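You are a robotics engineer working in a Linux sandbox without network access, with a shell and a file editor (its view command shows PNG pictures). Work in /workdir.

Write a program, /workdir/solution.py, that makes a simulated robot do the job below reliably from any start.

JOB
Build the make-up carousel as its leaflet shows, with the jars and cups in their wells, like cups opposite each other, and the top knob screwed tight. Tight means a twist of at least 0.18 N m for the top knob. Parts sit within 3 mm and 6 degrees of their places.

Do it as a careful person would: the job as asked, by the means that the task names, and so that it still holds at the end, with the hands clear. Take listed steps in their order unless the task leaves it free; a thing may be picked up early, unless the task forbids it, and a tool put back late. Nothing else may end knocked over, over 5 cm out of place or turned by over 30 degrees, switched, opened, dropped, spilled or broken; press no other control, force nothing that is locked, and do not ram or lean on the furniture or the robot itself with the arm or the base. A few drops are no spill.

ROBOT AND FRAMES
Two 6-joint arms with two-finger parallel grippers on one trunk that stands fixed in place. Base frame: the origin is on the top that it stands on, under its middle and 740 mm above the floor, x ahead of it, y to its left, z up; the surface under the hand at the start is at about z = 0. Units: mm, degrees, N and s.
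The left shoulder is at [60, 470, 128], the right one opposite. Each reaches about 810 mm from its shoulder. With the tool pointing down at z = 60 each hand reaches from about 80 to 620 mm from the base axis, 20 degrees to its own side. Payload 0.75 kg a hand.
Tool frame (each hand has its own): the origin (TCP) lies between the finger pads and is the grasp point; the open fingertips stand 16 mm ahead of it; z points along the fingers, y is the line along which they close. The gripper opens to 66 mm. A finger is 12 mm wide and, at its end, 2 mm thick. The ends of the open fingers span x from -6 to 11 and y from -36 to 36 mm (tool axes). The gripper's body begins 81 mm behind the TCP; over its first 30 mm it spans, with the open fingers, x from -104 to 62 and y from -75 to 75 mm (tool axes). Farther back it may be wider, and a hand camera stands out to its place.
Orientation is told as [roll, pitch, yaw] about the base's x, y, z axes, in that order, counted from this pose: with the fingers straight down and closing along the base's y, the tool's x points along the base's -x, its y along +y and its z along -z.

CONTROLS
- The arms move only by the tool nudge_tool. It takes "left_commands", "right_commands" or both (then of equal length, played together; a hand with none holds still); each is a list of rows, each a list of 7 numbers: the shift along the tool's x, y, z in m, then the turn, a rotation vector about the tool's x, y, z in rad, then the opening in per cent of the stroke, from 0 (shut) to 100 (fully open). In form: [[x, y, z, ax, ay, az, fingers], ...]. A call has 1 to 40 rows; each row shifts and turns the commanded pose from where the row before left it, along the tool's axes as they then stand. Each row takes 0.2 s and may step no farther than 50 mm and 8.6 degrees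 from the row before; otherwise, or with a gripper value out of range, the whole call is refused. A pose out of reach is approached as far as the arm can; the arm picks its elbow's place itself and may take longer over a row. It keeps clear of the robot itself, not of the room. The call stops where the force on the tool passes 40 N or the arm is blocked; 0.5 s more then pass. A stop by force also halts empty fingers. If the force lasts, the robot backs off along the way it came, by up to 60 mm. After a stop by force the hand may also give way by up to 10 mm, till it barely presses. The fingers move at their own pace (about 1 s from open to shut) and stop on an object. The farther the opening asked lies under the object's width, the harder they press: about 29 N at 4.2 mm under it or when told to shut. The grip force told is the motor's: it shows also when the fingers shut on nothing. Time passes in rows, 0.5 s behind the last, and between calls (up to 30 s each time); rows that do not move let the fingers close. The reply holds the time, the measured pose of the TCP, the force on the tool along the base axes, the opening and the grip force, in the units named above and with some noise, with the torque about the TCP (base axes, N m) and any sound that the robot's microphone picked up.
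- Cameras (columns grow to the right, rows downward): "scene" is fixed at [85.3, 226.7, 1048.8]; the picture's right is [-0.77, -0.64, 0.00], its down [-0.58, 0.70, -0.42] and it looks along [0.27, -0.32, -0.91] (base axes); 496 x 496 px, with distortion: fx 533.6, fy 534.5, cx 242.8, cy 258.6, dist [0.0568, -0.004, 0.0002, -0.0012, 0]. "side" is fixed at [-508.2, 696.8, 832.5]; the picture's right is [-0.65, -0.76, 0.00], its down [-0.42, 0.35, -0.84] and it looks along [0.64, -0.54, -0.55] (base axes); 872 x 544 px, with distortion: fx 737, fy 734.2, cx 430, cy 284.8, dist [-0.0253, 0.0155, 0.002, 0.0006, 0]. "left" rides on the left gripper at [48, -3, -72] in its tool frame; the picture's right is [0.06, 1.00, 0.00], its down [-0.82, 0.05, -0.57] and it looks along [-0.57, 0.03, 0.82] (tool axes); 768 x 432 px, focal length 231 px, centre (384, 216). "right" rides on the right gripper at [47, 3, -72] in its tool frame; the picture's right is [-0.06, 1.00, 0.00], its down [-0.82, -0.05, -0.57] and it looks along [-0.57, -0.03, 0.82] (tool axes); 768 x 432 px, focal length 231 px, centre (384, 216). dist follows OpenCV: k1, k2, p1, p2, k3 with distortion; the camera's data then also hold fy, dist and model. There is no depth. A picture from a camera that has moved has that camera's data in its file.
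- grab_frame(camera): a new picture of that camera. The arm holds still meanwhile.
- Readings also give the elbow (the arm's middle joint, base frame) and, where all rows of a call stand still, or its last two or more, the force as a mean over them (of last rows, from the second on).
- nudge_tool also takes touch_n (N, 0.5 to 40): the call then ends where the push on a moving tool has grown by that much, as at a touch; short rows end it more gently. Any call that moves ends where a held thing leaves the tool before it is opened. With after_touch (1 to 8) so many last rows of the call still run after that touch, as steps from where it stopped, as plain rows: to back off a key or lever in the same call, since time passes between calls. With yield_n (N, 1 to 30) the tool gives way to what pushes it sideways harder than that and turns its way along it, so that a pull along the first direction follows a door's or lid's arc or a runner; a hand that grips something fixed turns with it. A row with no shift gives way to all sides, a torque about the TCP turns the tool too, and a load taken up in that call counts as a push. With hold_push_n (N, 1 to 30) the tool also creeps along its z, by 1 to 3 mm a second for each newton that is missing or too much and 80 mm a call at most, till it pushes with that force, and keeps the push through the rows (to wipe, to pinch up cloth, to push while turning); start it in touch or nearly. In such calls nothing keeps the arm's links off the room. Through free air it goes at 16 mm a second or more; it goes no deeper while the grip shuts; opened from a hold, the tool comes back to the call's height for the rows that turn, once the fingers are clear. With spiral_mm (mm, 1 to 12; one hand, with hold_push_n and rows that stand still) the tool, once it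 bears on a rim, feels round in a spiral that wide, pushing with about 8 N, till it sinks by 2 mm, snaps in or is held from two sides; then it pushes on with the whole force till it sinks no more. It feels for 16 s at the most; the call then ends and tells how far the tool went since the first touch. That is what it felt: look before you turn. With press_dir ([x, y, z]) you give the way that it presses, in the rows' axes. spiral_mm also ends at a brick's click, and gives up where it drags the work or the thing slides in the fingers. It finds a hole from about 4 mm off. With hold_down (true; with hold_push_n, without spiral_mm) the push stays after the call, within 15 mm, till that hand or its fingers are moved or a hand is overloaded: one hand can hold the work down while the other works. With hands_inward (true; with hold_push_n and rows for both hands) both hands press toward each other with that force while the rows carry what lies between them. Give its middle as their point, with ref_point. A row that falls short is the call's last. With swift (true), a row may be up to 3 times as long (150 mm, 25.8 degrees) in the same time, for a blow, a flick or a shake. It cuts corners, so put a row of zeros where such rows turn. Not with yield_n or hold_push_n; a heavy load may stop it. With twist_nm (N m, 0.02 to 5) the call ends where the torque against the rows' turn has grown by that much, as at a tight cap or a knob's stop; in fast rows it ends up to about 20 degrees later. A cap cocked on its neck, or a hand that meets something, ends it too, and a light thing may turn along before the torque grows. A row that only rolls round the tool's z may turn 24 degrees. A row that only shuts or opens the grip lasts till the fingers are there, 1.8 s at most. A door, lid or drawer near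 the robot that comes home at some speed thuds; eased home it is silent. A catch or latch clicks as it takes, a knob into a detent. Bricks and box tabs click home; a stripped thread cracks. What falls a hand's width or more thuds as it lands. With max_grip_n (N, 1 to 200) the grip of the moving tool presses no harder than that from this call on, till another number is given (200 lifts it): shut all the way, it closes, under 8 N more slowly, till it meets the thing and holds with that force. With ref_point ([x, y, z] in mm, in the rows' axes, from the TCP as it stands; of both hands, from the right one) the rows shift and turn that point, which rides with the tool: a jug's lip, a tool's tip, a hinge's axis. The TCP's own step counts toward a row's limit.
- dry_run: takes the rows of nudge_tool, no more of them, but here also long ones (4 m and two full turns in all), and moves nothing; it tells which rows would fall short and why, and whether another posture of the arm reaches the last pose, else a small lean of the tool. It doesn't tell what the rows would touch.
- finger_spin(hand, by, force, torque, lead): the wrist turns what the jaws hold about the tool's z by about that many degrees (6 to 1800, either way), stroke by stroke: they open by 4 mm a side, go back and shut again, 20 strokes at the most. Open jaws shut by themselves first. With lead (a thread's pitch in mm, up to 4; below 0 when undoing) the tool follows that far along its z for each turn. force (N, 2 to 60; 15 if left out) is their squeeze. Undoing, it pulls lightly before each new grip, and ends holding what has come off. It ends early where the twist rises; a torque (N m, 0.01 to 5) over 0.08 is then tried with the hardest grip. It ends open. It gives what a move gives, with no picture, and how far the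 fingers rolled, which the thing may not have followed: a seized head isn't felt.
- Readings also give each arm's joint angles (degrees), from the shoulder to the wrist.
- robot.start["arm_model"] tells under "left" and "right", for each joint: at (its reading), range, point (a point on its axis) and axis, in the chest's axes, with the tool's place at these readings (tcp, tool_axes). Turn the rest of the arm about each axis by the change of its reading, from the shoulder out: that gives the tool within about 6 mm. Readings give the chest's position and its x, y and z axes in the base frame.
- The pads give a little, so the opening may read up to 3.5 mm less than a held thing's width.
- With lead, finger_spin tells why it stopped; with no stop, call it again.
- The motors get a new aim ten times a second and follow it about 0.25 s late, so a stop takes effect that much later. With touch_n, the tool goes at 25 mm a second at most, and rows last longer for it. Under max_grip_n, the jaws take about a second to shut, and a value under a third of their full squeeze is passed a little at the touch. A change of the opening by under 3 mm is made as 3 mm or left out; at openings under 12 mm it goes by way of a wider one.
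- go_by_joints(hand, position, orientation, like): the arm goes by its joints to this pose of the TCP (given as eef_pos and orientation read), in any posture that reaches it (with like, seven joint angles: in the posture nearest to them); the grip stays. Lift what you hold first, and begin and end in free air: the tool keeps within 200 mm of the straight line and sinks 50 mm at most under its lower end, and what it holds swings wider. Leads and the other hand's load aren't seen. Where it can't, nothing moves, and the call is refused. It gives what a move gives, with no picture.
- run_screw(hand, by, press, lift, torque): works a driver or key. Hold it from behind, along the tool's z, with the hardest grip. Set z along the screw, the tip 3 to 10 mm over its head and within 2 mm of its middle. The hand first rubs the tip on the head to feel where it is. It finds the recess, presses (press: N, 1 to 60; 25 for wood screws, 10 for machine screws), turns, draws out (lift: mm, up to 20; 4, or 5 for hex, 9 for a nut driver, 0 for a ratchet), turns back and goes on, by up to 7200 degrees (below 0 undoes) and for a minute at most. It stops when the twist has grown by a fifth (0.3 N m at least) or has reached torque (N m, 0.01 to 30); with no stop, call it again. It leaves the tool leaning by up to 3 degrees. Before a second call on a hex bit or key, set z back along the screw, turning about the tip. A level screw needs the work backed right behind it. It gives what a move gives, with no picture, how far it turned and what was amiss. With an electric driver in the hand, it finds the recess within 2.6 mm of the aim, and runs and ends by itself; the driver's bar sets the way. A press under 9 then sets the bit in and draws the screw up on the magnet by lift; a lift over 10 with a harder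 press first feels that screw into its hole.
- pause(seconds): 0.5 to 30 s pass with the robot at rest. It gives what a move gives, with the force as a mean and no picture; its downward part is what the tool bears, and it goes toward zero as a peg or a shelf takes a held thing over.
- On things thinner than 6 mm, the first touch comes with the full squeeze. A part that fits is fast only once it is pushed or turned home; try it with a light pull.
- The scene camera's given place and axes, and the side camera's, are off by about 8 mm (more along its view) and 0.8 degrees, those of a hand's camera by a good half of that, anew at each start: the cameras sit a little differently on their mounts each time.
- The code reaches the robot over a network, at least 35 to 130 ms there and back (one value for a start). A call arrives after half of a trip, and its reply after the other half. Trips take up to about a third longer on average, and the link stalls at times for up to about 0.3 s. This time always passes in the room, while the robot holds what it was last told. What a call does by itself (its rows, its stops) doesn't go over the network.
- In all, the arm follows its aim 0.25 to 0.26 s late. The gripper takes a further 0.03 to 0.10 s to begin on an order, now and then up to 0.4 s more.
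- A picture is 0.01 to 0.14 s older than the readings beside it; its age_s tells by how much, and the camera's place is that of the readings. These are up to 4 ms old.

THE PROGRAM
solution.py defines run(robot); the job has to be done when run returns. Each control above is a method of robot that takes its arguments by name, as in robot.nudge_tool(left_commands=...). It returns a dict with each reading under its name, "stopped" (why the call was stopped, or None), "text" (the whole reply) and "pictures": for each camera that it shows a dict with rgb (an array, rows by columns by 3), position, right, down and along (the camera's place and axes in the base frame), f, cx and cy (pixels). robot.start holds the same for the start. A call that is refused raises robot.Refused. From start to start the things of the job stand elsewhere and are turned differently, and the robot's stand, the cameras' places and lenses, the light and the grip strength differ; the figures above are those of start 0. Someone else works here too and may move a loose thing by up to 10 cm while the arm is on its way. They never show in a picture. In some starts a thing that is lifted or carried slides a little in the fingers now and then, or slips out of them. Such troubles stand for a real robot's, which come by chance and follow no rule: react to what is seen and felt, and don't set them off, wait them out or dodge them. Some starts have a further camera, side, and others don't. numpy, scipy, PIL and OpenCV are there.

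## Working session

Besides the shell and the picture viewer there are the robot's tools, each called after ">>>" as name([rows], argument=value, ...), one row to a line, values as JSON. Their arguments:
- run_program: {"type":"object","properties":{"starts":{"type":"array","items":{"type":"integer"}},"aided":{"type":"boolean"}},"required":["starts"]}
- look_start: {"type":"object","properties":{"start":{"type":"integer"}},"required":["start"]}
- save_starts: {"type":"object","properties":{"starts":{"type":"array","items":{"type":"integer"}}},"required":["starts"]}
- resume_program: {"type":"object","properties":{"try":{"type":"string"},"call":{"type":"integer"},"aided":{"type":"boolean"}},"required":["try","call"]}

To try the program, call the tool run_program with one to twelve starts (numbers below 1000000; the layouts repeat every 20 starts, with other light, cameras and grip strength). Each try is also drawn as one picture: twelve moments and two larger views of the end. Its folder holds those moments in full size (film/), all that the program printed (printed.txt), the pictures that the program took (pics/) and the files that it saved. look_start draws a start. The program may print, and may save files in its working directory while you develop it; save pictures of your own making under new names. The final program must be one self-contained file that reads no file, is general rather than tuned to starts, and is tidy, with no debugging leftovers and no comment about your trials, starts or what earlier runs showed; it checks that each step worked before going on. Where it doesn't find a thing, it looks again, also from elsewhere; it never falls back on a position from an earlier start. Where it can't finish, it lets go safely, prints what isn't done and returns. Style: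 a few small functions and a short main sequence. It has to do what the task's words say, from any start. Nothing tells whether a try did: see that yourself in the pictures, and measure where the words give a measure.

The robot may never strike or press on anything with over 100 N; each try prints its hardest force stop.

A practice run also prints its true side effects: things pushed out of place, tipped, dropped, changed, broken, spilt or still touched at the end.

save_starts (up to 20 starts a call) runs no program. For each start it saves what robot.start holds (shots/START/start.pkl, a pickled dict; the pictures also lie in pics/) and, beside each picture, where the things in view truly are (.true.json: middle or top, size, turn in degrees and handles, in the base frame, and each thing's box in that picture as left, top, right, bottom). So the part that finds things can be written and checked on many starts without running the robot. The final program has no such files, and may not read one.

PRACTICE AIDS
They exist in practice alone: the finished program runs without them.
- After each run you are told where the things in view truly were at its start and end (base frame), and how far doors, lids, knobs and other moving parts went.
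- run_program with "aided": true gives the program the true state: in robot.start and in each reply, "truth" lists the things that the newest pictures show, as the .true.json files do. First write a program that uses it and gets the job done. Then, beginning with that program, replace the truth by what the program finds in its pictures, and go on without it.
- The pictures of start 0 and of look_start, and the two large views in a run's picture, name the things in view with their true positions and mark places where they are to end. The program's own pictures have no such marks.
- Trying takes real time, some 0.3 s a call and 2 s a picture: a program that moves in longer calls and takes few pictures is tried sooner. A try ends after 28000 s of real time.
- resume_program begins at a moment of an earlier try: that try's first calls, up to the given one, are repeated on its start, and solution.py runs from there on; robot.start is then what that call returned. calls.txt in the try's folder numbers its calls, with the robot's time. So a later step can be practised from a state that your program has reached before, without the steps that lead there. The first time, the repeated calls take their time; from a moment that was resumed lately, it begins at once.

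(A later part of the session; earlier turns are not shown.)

```bash
cd /workdir/dev; cat src/a_geom.py src/b_arm.py src/c_view.py
```

```text
"""Builds the make-up carousel with two arms and their hand cameras. Units: mm, degrees, N."""
import contextlib
import functools
import itertools
import warnings

import cv2
import numpy as np
from scipy.ndimage import maximum_filter, maximum_filter1d, uniform_filter
from scipy.signal import fftconvolve
from scipy.spatial import KDTree, distance_matrix
from scipy.spatial.transform import Rotation

inv, norm = np.linalg.inv, np.linalg.norm
X, Y, Z, ROLL, PITCH, YAW = np.eye(6)      # steps of a pose


class Trouble(Exception):
    """A step did not work out."""


# ---------------------------------------------------------------- poses (4 x 4 matrices)

def frame(place=(0, 0, 0), turn=(0, 0, 0), axes=None):
    """A pose at a place, turned by a rotation vector or so as to have the given axes."""
    pose = np.eye(4)
    turn = np.radians(np.array(turn, float)) if axes is None else Rotation.from_matrix(np.transpose(axes)).as_rotvec()
    pose[:3, :3], pose[:3, 3] = cv2.Rodrigues(turn)[0], place
    return pose


def spin(angle):
    return frame(turn=(0, 0, angle))


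def raised(pose, height):
    return frame((0, 0, height)) @ pose


def nudged(pose, step):
    """The pose shifted and turned about its own origin, along the base's axes."""
    return frame(pose[:3, 3] + step[:3], step[3:]) @ frame(-pose[:3, 3]) @ pose


def gap(goal, pose):
    """The step that nudges the pose onto the goal."""
    turn = Rotation.from_matrix(goal[:3, :3] @ pose[:3, :3].T).as_rotvec(degrees=True)
    return np.r_[goal[:3, 3] - pose[:3, 3], turn]


def carried(pose, points):
    return np.asarray(points, float) @ pose[:3, :3].T + pose[:3, 3]


def bearing(vector):
    return np.degrees(np.arctan2(vector[1], vector[0]))


def wrapped(angle, period=360):
    return (angle + period / 2) % period - period / 2


def tilt(pose):
    return np.degrees(np.arccos(np.clip(pose[2, 2], -1, 1)))


DOWN = frame(turn=(0, 180, 0))


def pointing(place, yaw, lean=0):
    """A tool pose: its camera looks toward the bearing yaw, and the fingers lean that way."""
    return frame(place, (0, 0, yaw)) @ frame(turn=(0, -lean, 0)) @ DOWN



# ---------------------------------------------------------------- an arm

JOINTS = [0, 1, 3, 4, 5, 6]
STIFFNESS = np.radians([43, 265, 227, 78, 37, 10])      # N m a degree
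FRICTION = np.array([.1, .15, .38, .15, .18, .16])      # degrees by which an unloaded joint trails
STRENGTH = 8        # N m; the shoulder cannot rise under more
BACKMOST = -26      # the shoulder's least angle: the elbow stays over the robot's own stand, off any wall
# What is learnt of an arm: joint offsets (6), the pose of its base (6) and that of its camera (6).
ERROR_SPREAD = np.array([1, .6, .6, 2.5, 2.5, 2.5, 4, 4, 2, .4, .4, .1, 4, 4, 8, .4, .4, .4])


class Arm:
    def __init__(self, robot, side):
        self.robot, self.side = robot, side
        start, model = robot.start, robot.start['arm_model'][side]
        chest = frame(start['chest position'], axes=start['chest axes'])
        self.zero = np.array(model['at'])[JOINTS]
        self.limits = np.array(model['range'])[JOINTS].T + [[4], [-4]]
        self.limits[1, 4] -= 9      # a wrist bent to its limit is not where it reads
        self.pivots = carried(chest, np.array(model['point'])[JOINTS])
        self.axes = np.array(model['axis'])[JOINTS] @ chest[:3, :3].T
        self.axes /= norm(self.axes, axis=1, keepdims=True)
        self.tool = chest @ frame(model['tcp'], axes=model['tool_axes'])
        self.errors, self.bias, self.opening = np.zeros(len(ERROR_SPREAD)), np.zeros(6), 66
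        self.white = np.zeros(2)        # its camera's colour cast
        self.press = 0                  # the force with which it is to bear down
        self.shunned = []               # poses at which the present step has failed
        self.read(start)
        self.hold(None)
        self.mount = inv(self.reading) @ camera_pose(start['pictures'][side])
        self.synchronise()

    def chain(self, q):
        """The tool's pose, its Jacobian (per degree) and the joints' places at these joint angles."""
        pose, axes, pivots = np.eye(4), np.zeros((6, 3)), np.zeros((6, 3))
        for j, angle in enumerate(q - self.zero):
            axes[j], pivots[j] = pose[:3, :3] @ self.axes[j], carried(pose, self.pivots[j])
            link = frame(turn=self.axes[j] * angle)
            link[:3, 3] = self.pivots[j] - link[:3, :3] @ self.pivots[j]
            pose = pose @ link
        pose = pose @ self.tool
        return pose, np.vstack([np.radians(np.cross(axes, pose[:3, 3] - pivots).T), axes.T]), pivots

    def true_pose(self, q, errors=None):
        """Where the tool really is when the motors read q."""
        errors = self.errors if errors is None else errors
        return frame(self.pivots[0] + errors[6:9], errors[9:12]) @ frame(-self.pivots[0]) @ self.chain(q + errors[:6])[0]

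    def camera(self, q, errors=None):
        errors = self.errors if errors is None else errors
        return self.true_pose(q, errors) @ self.mount @ frame(errors[12:15], errors[15:])

    def nearest(self, goal, q=None):
        """The joint angles that bring the tool nearest to the goal; its place counts before its direction."""
        if q is None:
            waist = bearing(goal[:3, 3] - self.pivots[0]) - bearing(self.pivots[4] - self.pivots[0])
            q = np.array([self.zero[0] + wrapped(waist) * self.axes[0, 2], 10, 70, 0, 90, 0])
            pose, jacobian, _ = self.chain(q)
            q[5] = gap(goal, pose)[3:] @ jacobian[3:, 5]
        weight = np.array([1, 1, 1, .4, .4, .4])
        for _ in range(15):
            error, jacobian = gap(goal, self.true_pose(q)) * weight, self.chain(q)[1] * weight[:, None]
            for _ in range(2):
                step = np.linalg.solve(jacobian.T @ jacobian + .002 * np.eye(6), jacobian.T @ error)
                jacobian *= (q != np.where(step > 0, self.limits[1], self.limits[0]))
            if abs(step).max() < .005:
                break
            q = np.clip(q + step * min(1, 25 / abs(step).max()), *self.limits)
        return q

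    def solve(self, goal, q=None):
        """The joint angles that put the tool at the goal, or None."""
        q = self.nearest(goal, q)
        return q if norm(gap(goal, self.true_pose(q))) < .3 else None

    def order(self, control, **details):
        try:
            self.read(control(**details))
        except self.robot.Refused as refusal:
            raise Trouble(f'the {self.side} arm refused: {refusal}') from None

    def read(self, reply):
        self.reply, self.width = reply, reply[self.side + '_grip_width']
        turn = Rotation.from_euler('xyz', reply[self.side + '_orientation'], degrees=True)
        self.reading = frame(reply[self.side + '_eef_pos'], turn.as_rotvec(degrees=True)) @ DOWN
        coarse = np.array(reply[self.side + '_joint angles'])[JOINTS]
        pose, jacobian, _ = self.chain(coarse)
        self.q = coarse + np.linalg.lstsq(jacobian, gap(self.reading, pose), rcond=.005)[0]

    @property
    def pose(self):
        return self.true_pose(self.q)

    def hold(self, thing, grasp=None):
        """Notes the part in the hand, its pose in the tool's frame and where it came from.
        Stretched out under a heavy one, the shoulder is too weak to rise, so it is not asked to."""
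        self.part, self.held, self.source = (thing.part, inv(self.pose) @ thing.pose, thing.pose) if thing else (None,) * 3
        self.limits[0, 1] = BACKMOST
        if thing:
            self.held[1, 3] -= carried(self.held @ grasp, PAD)[1]     # the fingers centre it
            if self.torques(self.q, self.part.weight)[1] > STRENGTH:
                self.limits[0, 1] = self.q[1]

    def torques(self, q, load):
        """What the joints bear in this posture, with this load on the tool."""
        pose, jacobian, pivots = self.chain(q)
        tcp, shoulder, elbow, wrist = pose[:3, 3], pivots[1], pivots[2], pivots[4]
        sink = np.c_[jacobian[4], -jacobian[3], np.zeros(6)] / 1000
        weights = (8, (shoulder + elbow) / 2, 1), (5.5, (elbow + wrist) / 2, 2), (6.2, .55 * wrist + .45 * tcp, 5), (load, tcp, 5)
        return sum(weight * ((at - pivots) * sink).sum(1) * (np.arange(6) <= last) for weight, at, last in weights)

    def slack(self, q):
        """The command that holds the joints at q, and how far it may stray before they move."""
        sag = self.torques(q, (self.part.weight if self.part else 0) - self.press) / STIFFNESS
        return q - sag - self.bias, FRICTION + abs(sag) * [0, .5, 0, 0, 0, 0]

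    def synchronise(self, aim=None):
        """Makes the commanded pose a known one: at the start, after a stop, and when many rows have added up."""
        self.aim = self.chain(self.slack(self.q)[0])[0] if aim is None else aim
        angles = Rotation.from_matrix((self.aim @ DOWN)[:3, :3]).as_euler('xyz', degrees=True)
        self.order(self.robot.go_by_joints, hand=self.side, position=self.aim[:3, 3].tolist(), orientation=angles.tolist(),
                   like=self.reply[self.side + '_joint angles'])

    def play(self, commands, **options):
        """Sends joint commands, one a row."""
        rows = []
        for q in commands:
            aim = self.chain(q)[0]
            step = gap(inv(self.aim) @ aim, np.eye(4))
            rows.append([*(step[:3] / 1000).tolist(), *np.radians(step[3:]).tolist(), float(min(self.opening / .66, 100))])
            self.aim = aim
        for first in range(0, len(rows), 40):
            self.order(self.robot.nudge_tool, **{self.side + '_commands': rows[first:first + 40]}, **options)
            if self.reply['stopped']:
                reason = self.reply['stopped']
                self.synchronise()
                raise Trouble(f'the {self.side} arm was stopped: {reason}')

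    def line(self, goal, pace):
        """Postures, a pace apart, that take the tool in a straight line to the goal."""
        end, origin = self.nearest(goal), self.pose[:3, 3]
        count = int(max(norm(goal[:3, 3] - origin) / pace, abs(end - self.q).max() / 8)) + 1
        postures = []
        for share in np.arange(1, count + 1) / count:
            blend = self.q + share * (end - self.q)
            way = self.true_pose(blend)
            way[:3, 3] = origin + share * (goal[:3, 3] - origin)
            postures.append(self.nearest(way, blend))
        return postures

    def follow(self, postures, dwell=3):
        """Goes through the postures, leading each joint by its friction."""
        commands = []
        for first, last in zip([self.q] + postures, postures):
            step = gap(self.chain(last)[0], self.chain(first)[0])
            count = int(max(norm(step[:3]) / 33, norm(step[3:]) / 6, abs(last - first).max() / 9)) + 1
            for q in np.linspace(first, last, count + 1)[1:]:
                middle, band = self.slack(q)
                commands.append(middle + band * np.clip((last - first) / .1, -1, 1))
        self.play(commands + commands[-1:] * dwell + [middle])

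    def move(self, goal, pace=30):
        self.follow(self.line(goal, pace))

    def arrive(self, goal):
        """Ends a free move at the goal, and learns from it how far the joints rest off their aim."""
        self.synchronise(self.aim)
        self.move(goal, 20)
        if norm(gap(goal, self.pose)[:3]) > 25:
            raise Trouble(f'the {self.side} arm does not get where it is sent')
        self.bias += .25 * np.clip(self.q - self.nearest(goal), -.4, .4)

    def settle(self, goal, within):
        """Goes to the goal, then shakes waist and wrist free of their friction till the load is right over its place."""
        self.move(goal, 6)
        point, free = self.held if self.part else frame(PAD), [0, 4]
        aim, trim = self.nearest(goal), 0
        for attempt in range(6):
            miss = (goal @ point - self.pose @ point)[:2, 3]
            if norm(miss) < within:
                break
            levers = [(self.true_pose(self.q + change) @ point - self.pose @ point)[:2, 3] for change in np.eye(6)[free]]
            step = np.linalg.solve(np.transpose(levers), miss)
            trim += .35 * step * (attempt > 0)
            aim[free] = self.q[free] + step + trim
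            middle, band = self.slack(aim)
            swing = np.zeros(6)
            swing[free] = band[free] * np.sign(step)
            self.play([middle + swing * size for size in (4, -3.2, 2.5, -2, 1.6, -1.3, 1, 0)])

    def grip(self, opening, force=200):
        """Sets the fingers to an opening in mm, pressing no harder than the force."""
        self.opening = opening
        self.play([self.slack(self.q)[0]] * 7, max_grip_n=force)

    def grips(self, width=None):
        """Whether the fingers are shut on a thing of that width, or on the held one."""
        width = width or self.part.span(inv(self.held))
        return max(width - 4, 1.2) < self.width < width + 2.5

    def look(self):
        return View(self, self.robot.grab_frame(camera=self.side)['pictures'][self.side])

# ---------------------------------------------------------------- pictures and outlines

TINT = 2    # marks those points of an outline where the part's tint ends, whatever the brightness does
# A finger's hull: tool x, distance out from its pad, tool z.
FINGER = np.array([(9, 0, 16), (-2, 0, 16), (9, 3, 16), (18, 12, -32), (26, 10, -50), (27, 50, -50), (-14, 0, -90), (-14, 50, -90)])


def camera_pose(picture):
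    return frame(picture['position'], axes=[picture[axis] for axis in ('right', 'down', 'along')])


class View:
    """A picture of a hand's camera, with that camera's true pose."""

    def __init__(self, arm, picture):
        self.arm, self.q, self.width, self.held = arm, arm.q, arm.width, arm.part
        self.rgb = picture['rgb'].astype(np.float32)
        self.focal, self.middle = picture['f'], np.array([picture['cx'], picture['cy']]) - .5
        self.place()

    def place(self):
        self.pose, tool = self.arm.camera(self.q), self.arm.true_pose(self.q)
        self.free = np.pad(np.ones(np.array(self.rgb.shape[:2]) - 8, np.uint8), 4)
        for side in (1, -1):
            self.cover(carried(tool, (FINGER + [0, self.width / 2, 0]) * [1, side, 1]))

    def cover(self, points):
        """Leaves out the part of the picture that these points span."""
        hull = cv2.convexHull(self.project(points).astype(np.int32))
        cv2.fillConvexPoly(self.free, hull, 0)
        cv2.polylines(self.free, [hull], True, 0, 8)

    def project(self, points):
        local = carried(inv(self.pose), points)
        return np.clip(local[..., :2] / np.maximum(local[..., 2:], 1) * self.focal + self.middle, -9e3, 9e3)

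    def sample(self, pixels, image=None, method=cv2.INTER_CUBIC):
        grid = pixels.reshape(len(pixels), -1, 2).astype(np.float32)
        values = cv2.remap(self.rgb if image is None else image, grid, None, method)
        return values.reshape(*pixels.shape[:-1], -1)

    def shows(self, pixels):
        return self.sample(pixels, self.free, cv2.INTER_NEAREST)[..., 0] > 0

    def edges(self, part, pose, reach):
        """For each point of the part's outline: how it moves with the pose, how far off an edge is, and how strong."""
        outline = part.outline(carried(inv(pose), self.pose[:3, 3]))
        if part is not self.held and tilt(pose) < 20:
            outline = outline[outline[:, 2] >= part.sunk]
        points = carried(pose, outline[:, :3])
        pixels = self.project(points)
        along = self.project(carried(pose, outline[:, :3] + .2 * outline[:, 3:6])) - pixels
        along /= norm(along, axis=1, keepdims=True) + 1e-9
        across = along[:, ::-1] * [-1, 1]
        steps = np.arange(-reach - 1, reach + 1.1, .5)
        line = pixels[:, None] + steps[:, None] * across[:, None]
        colours = sum(self.sample(line + k * along[:, None]) for k in (-1, 0, 1)) / 3
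        kind, tinted = outline[:, 6:7], outline[:, 6] == TINT
        outward = np.sign(((pixels - self.project(Thing(part, pose).middle())) * across).sum(1, keepdims=True))
        colours[tinted] = 60 * norm(self.tint(colours[tinted]) - part.tint, axis=2, keepdims=True).clip(.13, .3)
        kind = np.where(tinted[:, None], outward, kind)
        change, steps = colours[:, 2:] - colours[:, :-2], steps[2:-2]
        slope = np.where(abs(kind) == 1, np.maximum(change.mean(2) * kind, 0), np.sqrt((change ** 2).mean(2)))
        before, here, after = slope[:, :-2], slope[:, 1:-1], slope[:, 2:]
        peaks = here * (here >= before) * (here > after) * np.exp(-.5 * (steps / reach) ** 2)
        best = np.arange(len(outline)), peaks.argmax(1)
        shift = steps[best[1]] + .25 * (before - after)[best] / np.minimum((before - 2 * here + after)[best], -1e-6)
        strength = here[best] * (peaks[best] > 0) / (colours.mean((1, 2)) + 30)
        local = carried(inv(self.pose), points)
        depth = np.maximum(local[:, 2:], 1)
        pull = np.c_[across, -(across * local[:, :2] / depth).sum(1)] * self.focal / depth @ self.pose[:3, :3].T
        jacobian = np.c_[pull, np.radians(np.cross(points - pose[:3, 3], pull))]
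        return jacobian, shift, np.where(self.shows(pixels) | tinted & (part is self.held), strength, np.nan)

    def shows_reversed(self, thing):
        """Whether the thing's ends are the other way round than thought; an opening is darker than its rim."""
        height, *radii = thing.part.mouth
        eye = carried(inv(thing.pose), self.pose[:3, 3])
        end = thing.part.height * (eye[2] > thing.part.height / 2)
        inside, rim = np.log(self.sample(self.project(carried(thing.pose, [arc(r, end, 0)[:, :3] for r in radii]))).clip(0) + 5)
        return abs(eye[2] - end) > .4 * norm(eye[:2]) and (np.median(rim - inside) > .17) != (end == height)

    def tint(self, colours):
        """Log red and log blue over green."""
        shade = np.log(colours.clip(0) + 5)
        return shade[..., ::2] - shade[..., 1:2] - self.arm.white

    def tints(self, points):
        pixels = self.project(points)
        return self.tint(self.sample(pixels)[self.shows(pixels)])


class Fit:
    """Moves a part's outline, by about the spread at most, onto the edges in the views.
    seen is the share of it that is in view, support the share of that which lies on edges,
    and evidence weighs the points that do against those that do not."""

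    def __init__(self, views, part, guess, spread, reaches=(8, 5, 3, 2, 1.5), start=np.zeros(6)):
        self.view, self.part, self.pose = views[0], part, nudged(guess, start)
        prior = np.diag(1 / np.array(spread, float) ** 2)
        for reach in reaches:
            jacobian, shift, strength = map(np.concatenate, zip(*(view.edges(part, self.pose, reach) for view in views)))
            step, strayed, clear = np.zeros(6), gap(self.pose, guess), strength > .03
            for scale in np.maximum([reach, reach / 2, reach / 4, reach / 5], .35):
                weight = clear / (1 + ((shift - jacobian @ step) / scale) ** 2) / max(1, reach / 2) ** 2
                self.information = jacobian.T @ (jacobian * weight[:, None])
                step = np.linalg.solve(self.information + prior, jacobian.T @ (weight * shift) - prior @ strayed)
            self.pose = nudged(self.pose, step)
        seen = np.isfinite(strength)
        self.seen, self.support = seen.mean(), (clear & (abs(shift - jacobian @ step) < .8)).sum() / max(seen.sum(), 1)
        self.evidence = (self.support - .5) * seen.sum()


def likeliest(fits, guess):
    return max(fits, key=lambda fit: fit.support - .01 * norm(gap(fit.pose, guess)[:3]))


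def best_fit(views, part, guess, spread, ways=(3 * X, 3 * Y)):
    """The best of the fits that start at the guess and to both sides of it."""
    starts = [np.zeros(6), *ways, *np.negative(ways)]
    return likeliest([Fit(views, part, guess, spread, (6, 4, 3, 2, 1.5), start) for start in starts], guess)
```

```bash
cd /workdir/dev; cat src/c_wparts.py src/d_cal.py src/e_plan.py
```

```text
# ---------------------------------------------------------------- the parts (origin: middle of the underside)

WHITE, GREY, BROWN, BRASS = (0, 0), (0, .06), (.27, -.24), (.15, -.35)
PINK, TEAL, PURPLE = (.35, .12), (-.53, .03), (.23, .44)
LEANS = (0, -12, 12, -24, 24)
PAD = np.array([3, 0, 9])       # the point between the fingertips that meets a part's axis
CORNER = np.array([9, 0, 16])   # the fingertips' corner on the camera's side


def arc(radius, height, sign, centre=(0, 0), count=40, middle=0, half=np.pi):
    """Outline rows: point, tangent and contrast (1: brighter outside, -1: brighter inside, 0: either)."""
    angle = middle + half * ((np.arange(count) + .5) / count * 2 - 1)
    cos, sin, one = np.cos(angle), np.sin(angle), np.ones(count)
    return np.c_[centre[0] + radius * cos, centre[1] + radius * sin, height * one, -sin, cos, 0 * one, sign * one]


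def segment(first, last, count, kind=0):
    first, last = np.array(first, float), np.array(last, float)
    share = (np.arange(count)[:, None] + .5) / count
    return np.c_[first + share * (last - first), np.tile((last - first) / norm(last - first), (count, 1)), np.full(count, kind)]


class Part:
    """A round part. It is taken across its width, at the height grip, with the fingers at one of the leans."""
    spins = turns = range(0, 360, 20)       # the turns that make no difference to the hand, and to the part's seat

    def __init__(self, name, count, tint, radius, height, grip, bands=(), circles=(), leans=LEANS, squeeze=200, weight=.2,
                 sunk=0, underside=None, mouth=None):
        self.name, self.count, self.tint, self.underside = name, count, tint, underside or tint
        self.radius, self.height, self.width, self.grip = radius, height, 2 * radius, grip
        self.bands, self.circles = bands, list(circles)     # heights of the edges round its side; edges on its top
        self.sunk = sunk                                    # how much of it a well or a slot hides
        self.mouth = mouth                                  # of an opening in one end: height, a radius in it and one on its rim
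        self.leans, self.squeeze, self.weight = leans, squeeze, weight

    def grasps(self, leans):
        """Poses of the tool in the part's frame."""
        heights = [self.grip + min(abs(lean), 24) / 12 if abs(lean) <= 90 else self.height - self.grip for lean in leans]
        return [pointing((0, 0, height), 0, lean) @ frame(-PAD) for height, lean in zip(heights, leans)]

    def span(self, grasp):
        return self.width

    def outline(self, eye):
        """The edges that show from the eye, a point in the part's own frame."""
        toward = np.arctan2(eye[1], eye[0])
        half = np.arccos(min(1, self.radius / norm(eye[:2])))
        low, high = self.bands[0], self.bands[-1]
        edges = self.circles * int(eye[2] > self.height)
        for height in self.bands:
            if height == high < eye[2] or height == low > eye[2]:
                edges.append(arc(self.radius, height, 0, count=48))
            elif half > .5:
                edges.append(arc(self.radius, height, 0, count=16, middle=toward, half=half))
        if half > .5:
            for x, y in arc(self.radius, 0, 0, count=2, middle=toward, half=2 * half)[:, :2]:
                edges.append(segment((x, y, low), (x, y, high), int((high - low) / 3)))
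        return np.vstack(edges or [arc(self.radius, high, 0)])

    def surface(self):
        return np.vstack([arc(self.radius, z, 0, count=16)[:, :3] for z in np.linspace(0, self.height, 4)])

    def patch(self, pose):
        """Points that show its colour from any side, and that tint."""
        height, tint = (self.height - 3, self.tint) if tilt(pose) < 135 else (3, self.underside)
        return carried(pose, arc(.65 * self.radius, height, 0, count=12)[:, :3]), tint

    def resting(self, turn, yaw=0):
        """Its pose when it is tipped by that turn and rests on the origin."""
        pose = spin(yaw) @ frame(turn=turn) @ frame((0, 0, -self.height / 2))
        return raised(pose, -carried(pose, self.surface())[:, 2].min())

    def stances(self, fallen):
        """Poses in which it may rest on the origin: upright; if fallen, also askew, on its side or upside down."""
        askew = [self.resting((0, 18, 0), yaw) for yaw in range(0, 360, 90)]
        lying = [self.resting((0, 90, 0), yaw) for yaw in range(0, 360, 15) if self.height > self.radius]
        return [np.eye(4)] + (askew + lying + [self.resting((0, 180, 0))] * (self.height > 20)) * fallen


class Disc(Part):
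    """A wide, white part with a stem in its middle, by which it is taken."""

    def __init__(self, name, radius, height, stem, grip, circles, weight):
        super().__init__(name, 1, WHITE, radius, height, grip, circles=circles, leans=[0], weight=weight)
        self.width = 2 * stem
        if len(circles) > 1:
            self.turns = range(0, 360, 90)

    def outline(self, eye):
        sides = arc(self.width / 2, 0, 0, count=2, middle=np.arctan2(eye[1], eye[0]))[:, :2]
        post = [segment((x, y, 26), (x, y, 140), 24) for x, y in sides if self.height > 140]
        return np.vstack(self.circles + post)

    def patch(self, pose):
        return carried(pose, arc(.65 * self.radius, 6, 0, count=12)[:, :3]), self.tint

    def stances(self, fallen):
        tips = [(0, 0, 0)] + [(8, 0, 0), (-8, 0, 0), (0, 8, 0), (0, -8, 0)] * fallen
        return [self.resting(tip, yaw) for tip in tips for yaw in range(0, 90 if len(self.circles) > 1 else 1, 10)]

    def surface(self):
        stem = [arc(self.width / 2, z, 0, count=6)[:, :3] for z in np.linspace(self.height, 20, self.height // 8)]
        return np.vstack(stem + [arc(self.radius, z, 0, count=48)[:, :3] for z in (0, self.circles[0][0, 2])])


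class Divider(Part):
    """A plate. It is taken by its faces; lying flat, by its long edges with a corner of the fingertips."""
    spins = turns = (0, 180)

    def __init__(self):
        super().__init__('divider', 4, PINK, 35.7, 40, 31, leans=(-10, 0, 10, 20), sunk=14)
        self.width = 4

    def grasps(self, leans):
        faces = [frame((10, 0, self.grip), (0, lean, 0)) @ pointing((0, 0, 0), yaw) @ frame(-PAD) for yaw in (0, 180) for lean in leans]
        edges = [spin(yaw) @ pointing((x, 0, -1), 0, lean) @ frame(-CORNER)
                 for yaw in (0, 180) for x, lean in ((-16, 35), (-16, 45), (0, 45))]
        return faces + [inv(self.resting((90, 0, 0))) @ grasp for grasp in edges if max(leans) > 90]

    def span(self, grasp):
        return self.height if abs(grasp[2, 1]) > .7 else self.width

    def outline(self, eye):
        centre, half = np.array([0, 0, self.height / 2]), np.array([self.radius, self.width / 2, self.height / 2])
        near, facing = half * np.where(eye < centre, -1, 1), abs(eye - centre) > half + (6.3, 13, 6)
        edges = []
        for along, count in enumerate((20, 3 if facing[1] else 10, 15)):
            for signs in itertools.product((1, -1), repeat=2):
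                faces = (np.insert(signs, along, 0) > 0) & facing
                if faces.any():
                    tip = along == 1 and faces.sum() == 1       # the corners are bevelled
                    ends = [centre + near * np.insert(signs, along, end) * (1, 1, 1 - .05 * tip) for end in (1, -1)]
                    edges.append(segment(*ends, count, TINT * tip))
        return np.vstack(edges or [segment(centre + near, centre - near, 10)])

    def patch(self, pose):
        return carried(pose, segment((-30, 0, 22), (30, 0, 22), 12)[:, :3]), self.tint

    def stances(self, fallen):
        yaws = range(0, 180, 10)
        if not fallen:
            return [raised(spin(yaw), 3) for yaw in yaws]
        turns = [(0, pitch, 0) for pitch in (-25, 25, 90)] + [(roll, 0, 0) for roll in range(-60, 91, 30)]
        return [self.resting(turn, yaw) for turn in turns for yaw in yaws]

    def surface(self):
        return np.array(list(itertools.product(np.linspace(-1, 1, 9) * self.radius, (-2, 2), (0, 20, 40))))


def tier(name, radius, height, rim, hub, pitch, well, well_top):
    circles = [arc(radius, rim, -1, count=160), arc(radius - 3.2, rim, 1, count=100),
               arc(hub, height, -1, count=36), arc(4.5, height, 1, count=24)]
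    for centre in arc(pitch, 0, 0, count=4)[:, :2]:
        circles += [arc(well, well_top, 1, centre, 32), arc(well + 3, well_top, -1, centre, 32)]
    return Disc(name, radius, height, hub, height - 6, circles, radius / 70)


FOOT = Disc('foot', 70, 166, 4, 120, [arc(70, 11.3, -1, count=160)], 6)
LARGE = tier('large tier', 90, 62, 18.1, 13, 56, 17.1, 9.4)
SMALL = tier('small tier', 68, 42, 11.1, 11, 43, 17.4, 10.3)
RING = Part('bearing ring', 1, GREY, 24, 10, 8.5, (0, 10), [arc(5.3, 10, 0, count=16)])
SLEEVE = Part('spacer sleeve', 1, PINK, 12.5, 16, 10, (0, 16), [arc(4.5, 14.5, 0, count=16)])
COLLAR = Part('collar', 1, BRASS, 12, 9, 8.5, (0, 9), [arc(4.5, 8, 0, count=16)])
KNOB = Part('top knob', 1, BRASS, 15, 24.3, 15, (7, 20.8), [arc(12, 24.3, 0)], leans=[0], mouth=(0, 3.5, 6))
JAR = Part('powder jar', 4, GREY, 16.4, 29, 22, (2, 20, 28.8), squeeze=20, sunk=7, underside=BROWN)
TALL = Part('tall cup', 2, TEAL, 17, 38, 26, (1.5, 38), [arc(15, 38, 0)], squeeze=15, sunk=7, mouth=(38, 12.5, 16))
LOW = Part('low cup', 2, PURPLE, 17, 26, 19, (1.5, 26), [arc(15, 26, 0)], squeeze=15, sunk=7, mouth=(26, 12.5, 16))
DIVIDER = Divider()
PARTS = (LARGE, SMALL, FOOT, DIVIDER, RING, TALL, LOW, JAR, KNOB, SLEEVE, COLLAR)
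COUNT = sum(part.count for part in PARTS)


class Thing:
    def __init__(self, part, pose):
        self.part, self.pose = part, pose

    def surface(self):
        return carried(self.pose, self.part.surface())

    def middle(self):
        return carried(self.pose, (0, 0, self.part.height / 2))


def lacks(things, part):
    return sum(thing.part is part for thing in things) < part.count

# ---------------------------------------------------------------- learning the arms' errors

MAT = 8     # height of the mat that the parts lie on


def upright(pose, height):
    return frame((*pose[:2, 3], height), (0, 0, bearing(pose[:, 0])))


def calibrate(arms, sightings):
    """Fits the arms' errors to sightings (fits) of tiers that stand still on the mat.
    Gives the tiers' poses and the typical miss."""
    things = {fit.part: upright(fit.pose, MAT) for fit in sightings}
    size, unsteadiness = len(ERROR_SPREAD), np.diag([.2] * 3 + [.07] * 3) ** 2
    seen = [inv(fit.view.pose) @ fit.pose @ spin(90 * round(bearing((inv(fit.pose) @ things[fit.part])[:, 0]) / 90))
            for fit in sightings]
    prior = np.r_[np.tile(1 / ERROR_SPREAD ** 2, len(arms)), np.full(3 * len(things), 1e-4)]
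    for sweep in range(6):
        normal = np.diag(prior)
        gradient = prior * np.r_[np.ravel([arm.errors for arm in arms]), np.zeros(3 * len(things))]
        for fit, relative in zip(sightings, seen):
            arm, thing = fit.view.arm, len(arms) * size + 3 * list(things).index(fit.part)
            miss, *varied = (gap(arm.camera(fit.view.q, arm.errors + change) @ relative, things[fit.part])
                             for change in .01 * np.eye(size + 1, size, -1))
            jacobian = np.zeros((6, len(prior)))
            jacobian[:, arms.index(arm) * size:][:, :size] = (varied - miss).T / .01
            jacobian[[0, 1, 5], [thing, thing + 1, thing + 2]] = -1
            weight = fit.information @ inv(np.eye(6) + unsteadiness @ fit.information)
            weight /= 1 + (sweep > 1) * (miss @ weight @ miss) / 16
            normal, gradient = normal + jacobian.T @ weight @ jacobian, gradient + jacobian.T @ weight @ miss
        step = -np.linalg.solve(normal, gradient)
        for arm, change in zip(arms, step[:len(arms) * size].reshape(-1, size)):
            arm.errors = arm.errors + change
        for part, (east, north, turn) in zip(list(things), step[len(arms) * size:].reshape(-1, 3)):
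            things[part] = nudged(things[part], np.array([east, north, 0, 0, 0, turn]))
    for fit, relative in zip(sightings, seen):
        fit.view.place()
        fit.pose = fit.view.pose @ relative
    return things, np.percentile([norm((fit.pose - things[fit.part])[:3, 3]) for fit in sightings], 70)



# ---------------------------------------------------------------- keeping clear of things

# Boxes round the hand, as x, y and z ranges; the fingers' y counts from their pads.
FINGER_BOXES = np.array([[(-8 + end / 4, 14 - end / 4), (0, np.interp(end, [-50, -20, 0, 16], [25, 17, 9, 2])), (end, start)]
                         for start, end in itertools.pairwise([16, 10, 4, -2, -9, -17, -27, -45, -81])])
BODY_BOXES = np.array([[(-37, 30), (-77, 77), (-110, -81)], [(25, 63), (-12, 12), (-95, -72)],
                       [(-116, -37), (-23, 23), (-142, -95)], [(-40, 40), (-40, 40), (-225, -110)]], float)
CRUISE = 45     # the small parts that lie about are no higher


def clearance(tool, opening, obstacles):
    """How far the hand keeps from the obstacles' points; the table counts for all but the fingertips."""
    fingers = FINGER_BOXES + np.array([0, opening / 2, 0])[:, None]
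    boxes = np.concatenate([fingers, fingers * [[1], [-1], [1]], BODY_BOXES])
    middle, half = boxes.mean(2), abs(np.diff(boxes)[..., 0]) / 2
    lowest = (carried(tool, middle)[:, 2] - half @ abs(tool[2, :3]))[middle[:, 2] < 0]
    local = carried(inv(tool), obstacles)
    local = local[(abs(local - [-25, 0, -105]) < [120, 107, 150]).all(1)]
    distance = (abs(local[:, None] - middle) - half).max(2)
    return min(distance.min(initial=30), lowest.min() - MAT + 4)


def headroom(arm, tool, obstacles):
    """How far the hand and what it holds keep from the obstacles and from the table."""
    room = min(tool[2, 3] - 16 - CRUISE, clearance(tool, arm.width if arm.part else 66, obstacles))
    if arm.part:
        pose = tool @ arm.held
        x, y, z = carried(inv(pose), obstacles).T
        distance = np.max([np.hypot(x, y) - arm.part.radius, -z, z - arm.part.height], 0)
        room = min(room, distance.min(), carried(pose, arm.part.surface())[:, 2].min() - CRUISE)
    return room


def safe_height(arm, q, obstacles):
    """The height to which the tool has to rise from this posture to travel freely."""
    pose, rooms = arm.true_pose(q), []
    while not rooms or rooms[-1] < 20 and pose[2, 3] + 10 * len(rooms) < 330:
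        q = arm.nearest(raised(pose, 10 * len(rooms)), q)
        rooms.append(headroom(arm, arm.true_pose(q), obstacles))
    return pose[2, 3] + 10 * np.argmax(np.array(rooms) > max(rooms) - 4)


def travel(arm, goal, obstacles):
    """Takes the tool to the goal: up, over whatever is in the way, and down."""
    postures = [arm.q] + arm.line(raised(goal, 10), 28)
    poses = [arm.true_pose(q) for q in postures]
    heights = maximum_filter1d([safe_height(arm, q, obstacles) for q in postures], 3)
    heights = np.minimum(np.maximum.accumulate(heights), np.maximum.accumulate(heights[::-1])[::-1])
    lifts = heights - [pose[2, 3] for pose in poses]
    way = [(0, lift) for lift in np.arange(25, lifts[0], 25)] + list(enumerate(lifts))
    arm.follow([arm.nearest(raised(poses[i], lift), postures[i]) for i, lift in way], dwell=0)
    arm.arrive(goal)


def ease(arm, tools, opening, obstacles):
    """A score for working the tool through these poses; 0 is ideal."""
    if tilt(tools[0] @ DOWN) > 62 or abs(tools[0][2, 1]) > .72:
        return -np.inf
    postures, room = [None], 12
    for tool in tools:
        room = min(room, clearance(tool, opening, obstacles))
        postures.append(arm.solve(tool, postures[-1]) if room > 1 else None)
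        if postures[-1] is None:
            return -np.inf
    q = np.array(postures[1:])
    forearm = np.linspace(*arm.chain(q[0])[2][[2, 4]], 8)
    if distance_matrix(forearm, obstacles).min() < 60:
        return -np.inf
    strain = np.maximum(0, [q[:, 4].max() - 108, 30 - q[:, 4].min(), (48 - q[:, 2].min()) * .7, (q[:, 2].max() - 140) * 4,
                            abs(q[:, 3]).max() - 40, abs(q[:, 5]).max() - 150])
    failures = sum(norm(step[:3]) < 50 and norm(step[3:]) < 20 for step in (gap(tools[0], pose) for pose in arm.shunned))
    return 40 / 12 - 40 / room - strain.sum() / 2 - abs(q[0, 5]) / 200 - 30 * abs(tools[0][2, 1]) - 8 * failures


def best(options):
    """Of options that begin with their score, the best; None if none is possible."""
    return max((option for option in options if option and option[0] > -np.inf), key=lambda option: option[0], default=None)


def block(low, high, step=12):
    """Points on the top and the sides of a box."""
    axes = [np.linspace(a, b, int((b - a) / step) + 2) for a, b in zip(low, high)]
    points = np.array(list(itertools.product(*axes)))
    return points[np.isclose(points, low)[:, :2].any(1) | np.isclose(points, high).any(1)]
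```

```bash
cd /workdir/dev; cat src/f_find.py src/g_bench.py
```

```text
# ---------------------------------------------------------------- finding the parts

CELL = 3
MAT_SIZE = np.array([279, 837])
SURE = .6       # the share of an outline that has to lie on edges
TABLE = np.stack(np.meshgrid(np.arange(0., 570, CELL), np.arange(-600., 600, CELL), indexing='ij'), -1)


def plan_view(views, height):
    """The table as from straight above, at this height: in each cell the median log colour that the views show."""
    points, layers = np.dstack([TABLE, height + 0 * TABLE[..., 0]]), []
    for view in views:
        pixels, rays = view.project(points), view.pose[:3, 3] - points
        shown = view.shows(pixels) & (rays[..., 2] > .55 * norm(rays, axis=2))
        shade = np.log(view.sample(pixels, method=cv2.INTER_LINEAR) + 5) - np.insert(view.arm.white, 1, 0)
        layers.append(np.where(shown[..., None], shade, np.nan).astype(np.float32))
    with warnings.catch_warnings(action='ignore'):
        return np.nanmedian(layers, 0)


def edge_field(plan):
    """The plan's edges as complex numbers of twice their angle, near 1 in size where an edge is clear."""
    down, across = np.gradient(plan, axis=(0, 1))
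    field = np.nan_to_num(((across - 1j * down) ** 2).mean(2))
    return field / (abs(field) + .002)


def from_above(part, stance):
    """The points and directions of the part's outline, as from high above."""
    outline = part.outline(carried(inv(stance), (1, 0, 900)))
    outline = np.c_[carried(stance, outline[:, :3]), outline[:, 3:6] @ stance[:3, :3].T]
    return outline[abs(outline[:, 5]) < .7]


def matches(field, outline, least):
    """The places on the table where the outline fits the edges, each after its score."""
    cells = np.round(outline[:, :2] / CELL).astype(int)
    size = abs(cells).max()
    kernel = np.zeros((2 * size + 1, 2 * size + 1), complex)
    np.add.at(kernel, tuple((size - cells).T), np.exp(-2j * np.arctan2(outline[:, 4], outline[:, 3])))
    score = fftconvolve(field, kernel / len(cells), 'same').real
    return [(score[i, j], TABLE[i, j]) for i, j in np.argwhere((score == maximum_filter(score, 7)) & (score > least))]


def sight_tier(view, part):
    """Searches one picture, whose camera need not be known well, for a tier. Gives its fit or None."""
    field, fits = edge_field(cv2.GaussianBlur(plan_view([view], 20), (5, 5), 1.2)), []
    rim = np.vstack([arc(part.radius * size, 0, 0, count=90) for size in (.96, 1, 1.04)])
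    for _, place in sorted(matches(field, rim, .25), key=lambda match: -match[0])[:3]:
        spread = [15, 15, 15, 3, 3, 8]
        rough = [Fit([view], part, frame((*place, MAT), (0, 0, turn)), spread, (8, 6, 4, 3)) for turn in range(0, 90, 15)]
        fits.append(Fit([view], part, max(rough, key=lambda fit: fit.support).pose, spread, (4, 3, 2, 1.5)))
    return max((fit for fit in fits if fit.support > .6 and fit.seen > .6), key=lambda fit: fit.support, default=None)


def find_mat(views):
    """The mat's corners with the lowest and the highest x and y."""
    plan = plan_view(views, MAT)
    bluish = np.nan_to_num(np.sign(plan[..., 2] - plan[..., 0] + .1))
    share = uniform_filter(bluish, MAT_SIZE // CELL, mode='constant')
    middle = TABLE[np.unravel_index(share.argmax(), share.shape)]
    return middle - MAT_SIZE / 2, middle + MAT_SIZE / 2


def floor_at(mat, places):
    return MAT * ((places > mat[0]) & (places < mat[1])).all(-1)


def views_of(points, views):
    """Those views of one arm that show the points best."""
    views = sorted((view for view in views if view.shows(view.project(points)).mean() > .8),
                   key=lambda view: norm(view.pose[:3, 3] - points[0]))
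    return [view for view in views if view.arm is views[0].arm][:4]


def examine(views, part, guess):
    """Fits the part near the guess. Gives the fit, or None if it is not there."""
    patch, tint = part.patch(guess)
    views = views_of(patch, views)
    if not views or norm(np.median(np.vstack([view.tints(patch) for view in views]), 0) - tint) > .22:
        return None
    spread = [4, 4, 4] + ([1, 1, 5] if tilt(guess) % 180 < 1 and not isinstance(part, Disc) else [8, 8, 8])
    if Fit(views, part, guess, spread, (5, 3, 1.5)).support < SURE / 2:
        return None
    fit = best_fit(views, part, guess, spread)
    for _ in range(2 * int(3 < tilt(fit.pose) < 177)):
        fit = best_fit(views, part, fit.pose, spread, (6 * ROLL, 6 * PITCH))
    singles = [Fit([view], part, fit.pose, [1] * 6, (2, 1.5)) for view in views]
    fit.support, fit.evidence = np.mean([single.support for single in singles]), sum(single.evidence for single in singles)
    return fit if fit.support > SURE else None


def guesses(plan_at, mat, part, fallen):
    """Poses in which the part's outline and tint suit the plans, the best first. If fallen, it may lie on other things."""
    @functools.cache
    def field_at(height):
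        plan = plan_at(height)
        tints = plan[..., ::2] - plan[..., 1:2]
        return edge_field(plan) * maximum_filter(np.minimum(*(norm(tints - tint, axis=2) for tint in (part.tint, part.underside))) < .25, 5)

    poses = []
    for stance, lift in itertools.product(part.stances(fallen), range(0, 165 if fallen else 1, 12)):
        outline = from_above(part, stance)
        field = field_at(lift + 6 * round(np.median(outline[:, 2]) / 6))
        poses += [(score, frame((*place, floor_at(mat, place) + lift)) @ stance) for score, place in matches(field, outline, .25)]
    return [pose for _, pose in sorted(poses, key=lambda entry: -entry[0])]


def locate(views, mat, fixtures, found):
    """Adds to the things found those parts that they lack: first the ones that stand on the table, then the fallen ones."""
    found, barred = list(found), KDTree(fixtures[:, :2])
    plan_at = functools.cache(lambda height: plan_view(views, floor_at(mat, TABLE) + height))

    def possible(pose):
        """Whether the place is vacant, and something is there to rest on."""
        point = Thing(part, pose).middle()
        near = [thing for thing in found if norm((thing.middle() - point)[:2]) < thing.part.radius + part.radius]
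        pile = max([MAT] + [thing.middle()[2] + thing.part.height / 2 for thing in near])
        discs = [thing for thing in near if isinstance(thing.part, Disc)]
        return (point[2] - part.height / 2 < pile + 30 and barred.query(point[:2])[0] > 10 and
                all(norm(thing.middle() - point) > 20 for thing in near if thing not in discs) and
                all(norm((disc.pose - pose)[:3, 3]) > (9 if fallen else disc.part.radius) for disc in discs))

    for fallen, part in itertools.product((False, True), PARTS):
        poses = itertools.islice(filter(possible, guesses(plan_at, mat, part, fallen) if lacks(found, part) else []), 900 if fallen else 300)
        for fit in sorted(filter(None, (examine(views, part, pose) for pose in poses)), key=lambda fit: -fit.evidence):
            if lacks(found, part) and possible(fit.pose) and fit.evidence > 40 * fallen:
                floor = part.stances(False)[0][2, 3]
                floor += MAT * (fit.pose[2, 3] - floor > MAT / 2)
                found.append(Thing(part, fit.pose if fallen or tilt(fit.pose) > 3 else upright(fit.pose, floor)))
    return found


# ---------------------------------------------------------------- the bench

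SIDES = {'left': 1, 'right': -1}
HIGH = 215      # at this height the fingers pass over the whole carousel
ROBOT = np.vstack([arc(55 if z < 60 else 35, z, 0, (min(0, 130 - z) / 3, 0), 24) for z in range(10, 500, 20)] +
                  [arc(110 if z < 20 else 90, z, 0, (60, y), 48) for z in range(10, 170, 16) for y in (470, -470)])[:, :3]


def fixtures(mat):
    """Points to keep off: the robot's own feet, the leaflet behind the mat and the box to its left."""
    (_, right), (back, left) = mat
    leaflet = [(back + 2 + z / 2, y, z) for z in range(0, 290, 15) for y in np.arange(right + 130, left - 130, 15)]
    return np.vstack([ROBOT, leaflet, block((200, left + 22, 0), (550, left + 200, 90))])


class Bench:
    """The arms, and what they know of the table: its mat and fixtures, the loose parts and those built in."""

    def __init__(self, robot):
        self.arms = [Arm(robot, side) for side in SIDES]
        self.mat, self.fixtures, self.loose, self.built = None, ROBOT, [], []
        self.site = None        # where the foot is to stand
        self.failures = 0       # of the present step

    @property
    def base(self):
        """The uppermost disc of the build."""
        return [thing for thing in self.built if isinstance(thing.part, Disc)][-1]

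    def obstacles(self, but=None):
        return np.vstack([self.fixtures] + [thing.surface() for thing in self.loose + self.built if thing is not but])

    def shift(self, pose, things):
        """Notes that the base, and these things with it, have gone to this pose."""
        change = pose @ inv(self.base.pose)
        for thing in things:
            thing.pose = change @ thing.pose

    def upper(self):
        """The base and what stands on it."""
        return self.built[self.built.index(self.base):]

    def fit_base(self, views, guess):
        """Fits the base near the guess, leaving out what its load hides."""
        base, *load = self.upper()
        for view, thing in itertools.product(views, load):
            view.cover(carried(guess @ inv(base.pose), thing.surface()))
        fit = best_fit(views, base.part, guess, [4, 4, .6, .3, .3, 5], (5 * X, 5 * Y, 8 * YAW))
        for view in views:
            view.place()
        return fit

    def accept(self, fit):
        """Takes the build's place from a fit of its base; tells whether the fit is good enough for that."""
        if good := fit.support > .38 and fit.seen > .15:
            self.shift(upright(fit.pose, self.base.pose[2, 3]), self.built)
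        return good

    def sight_base(self, view):
        return self.accept(self.fit_base([view], self.base.pose))

    def seek_base(self, views):
        """Measures the build's place anew when it may have been pushed or turned."""
        part, pose, fits = self.base.part, self.base.pose, []
        field = edge_field(plan_view(views, pose[2, 3] + 12))
        places = [pose[:2, 3]] + [place for _, place in matches(field, arc(part.radius, 0, 0, count=90), .25)]
        for place, turn in itertools.product(places, range(-32, 33, 16)):
            guess = nudged(pose, np.r_[place - pose[:2, 3], 0, 0, 0, turn])
            if norm(place - pose[:2, 3]) < 120 and (near := views_of(part.patch(guess)[0], views)):
                fits.append(self.fit_base(near, guess))
        if fits := [fit for fit in fits if fit.support > SURE]:
            self.accept(max(fits, key=lambda fit: fit.support))

    def park(self, arm):
        home = pointing((310, 380 * SIDES[arm.side], HIGH + 20), 0)
        if norm(gap(home, arm.pose)) > 25:
            travel(arm, home, self.obstacles())

    def reach(self, arm, tool):
        """Takes the tool to this pose, with the other arm out of the way."""
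        self.park(self.arms[arm is self.arms[0]])
        travel(arm, tool, self.obstacles())

    def spots(self, part, room, but=None):
        """Places where the part stands level with this much room round its middle, and how much they have."""
        low, high = self.mat
        places = TABLE[::3, ::3].reshape(-1, 2)
        places = places[(places > [120, low[1]]).all(1) & (places < high).all(1)]
        space = KDTree(self.obstacles(but)[:, :2]).query(places)[0]
        level = abs(np.maximum(low - places, places - high).max(1)) > part.radius + 8
        places, space = places[level & (space > room)], space[level & (space > room)]
        return np.c_[places, floor_at(self.mat, places)], space


def tour(bench, arm, tools):
    """Pictures from these poses, high over the table."""
    arm.opening = 66
    bench.reach(arm, tools[0])
    views = [arm.look()]
    for tool in tools[1:]:
        arm.move(tool)
        views.append(arm.look())
    return views


def lookouts(arm, yaw):
    places = (175, 310), (150, 110), (135, -10), (280, 110), (410, 110), (410, 340), (280, 340)
    return [pointing((x, y * SIDES[arm.side], HIGH), yaw) for x, y in places]


def all_round(arm, point):
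    """Tool poses, all unlike, from which the camera sees the point."""
    tools = []
    for yaw, lean, roll, height in ((-135, 0, 10, 0), (-80, 20, -15, 0), (-25, -10, 15, 30), (25, 25, -15, 0),
                                    (80, 0, 15, 30), (135, 12, -10, 0)):
        tool = pointing((0, 0, HIGH + height), bearing(point - arm.pivots[0]) + yaw, lean) @ frame(turn=(roll, 0, 0))
        camera = tool @ arm.mount
        ray = camera[:3, :3] @ [0, -.45, 1]
        tool[:2, 3] = (point - camera[:3, 3] - ray * (point[2] - camera[2, 3]) / ray[2])[:2]
        tools.append(tool)
    return tools


def tiers_in(views):
    return [fit for view in views for part in (LARGE, SMALL) if (fit := sight_tier(view, part))]


def learn(bench, views):
    """Learns from the tiers how arms and cameras really sit, then where the mat, the leaflet and the box are."""
    sightings = tiers_in(views)
    for arm in bench.arms:
        seen = [fit.pose[:3, 3] for fit in sightings if fit.view.arm is arm]
        if not seen:
            raise Trouble(f'the {arm.side} camera finds no tier')
        around = tour(bench, arm, all_round(arm, min(seen, key=lambda place: norm(place - arm.pivots[0]))))
        sightings += tiers_in(around)
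        views += around
    tiers, _ = calibrate(bench.arms, sightings)
    for view in views:
        view.place()
    fits = [best_fit([view], part, pose, [8, 8, 2, .7, .7, 2], (6 * X, 6 * Y, 12 * Y)) for view in views for part, pose in tiers.items()]
    sightings = [fit for fit in fits if fit.support > .6 and fit.seen > .45]
    if any(sum(fit.view.arm is arm for fit in sightings) < 4 for arm in bench.arms) or calibrate(bench.arms, sightings)[1] > 1.5:
        raise Trouble('the pictures of the tiers do not agree')
    for arm in bench.arms:
        arm.white += np.median(np.vstack([fit.view.tints(fit.part.patch(fit.pose)[0])
                                          for fit in sightings if fit.view.arm is arm]), 0)
    for view in views:
        view.place()
    bench.mat = find_mat(views)
    bench.fixtures = fixtures(bench.mat)


def survey(bench, yaws):
    """Finds where all parts are; while some are missing, it looks again with the cameras turned."""
    found = bench.built
    for yaw in yaws:
        views = [view for arm in bench.arms for view in tour(bench, arm, lookouts(arm, yaw))]
        if bench.mat is None:
            learn(bench, views)
        if bench.built:
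            bench.seek_base(views)
        found = locate(views, bench.mat, bench.fixtures, found)
        bench.loose = found[len(bench.built):]
        if len(found) == COUNT:
            break
```

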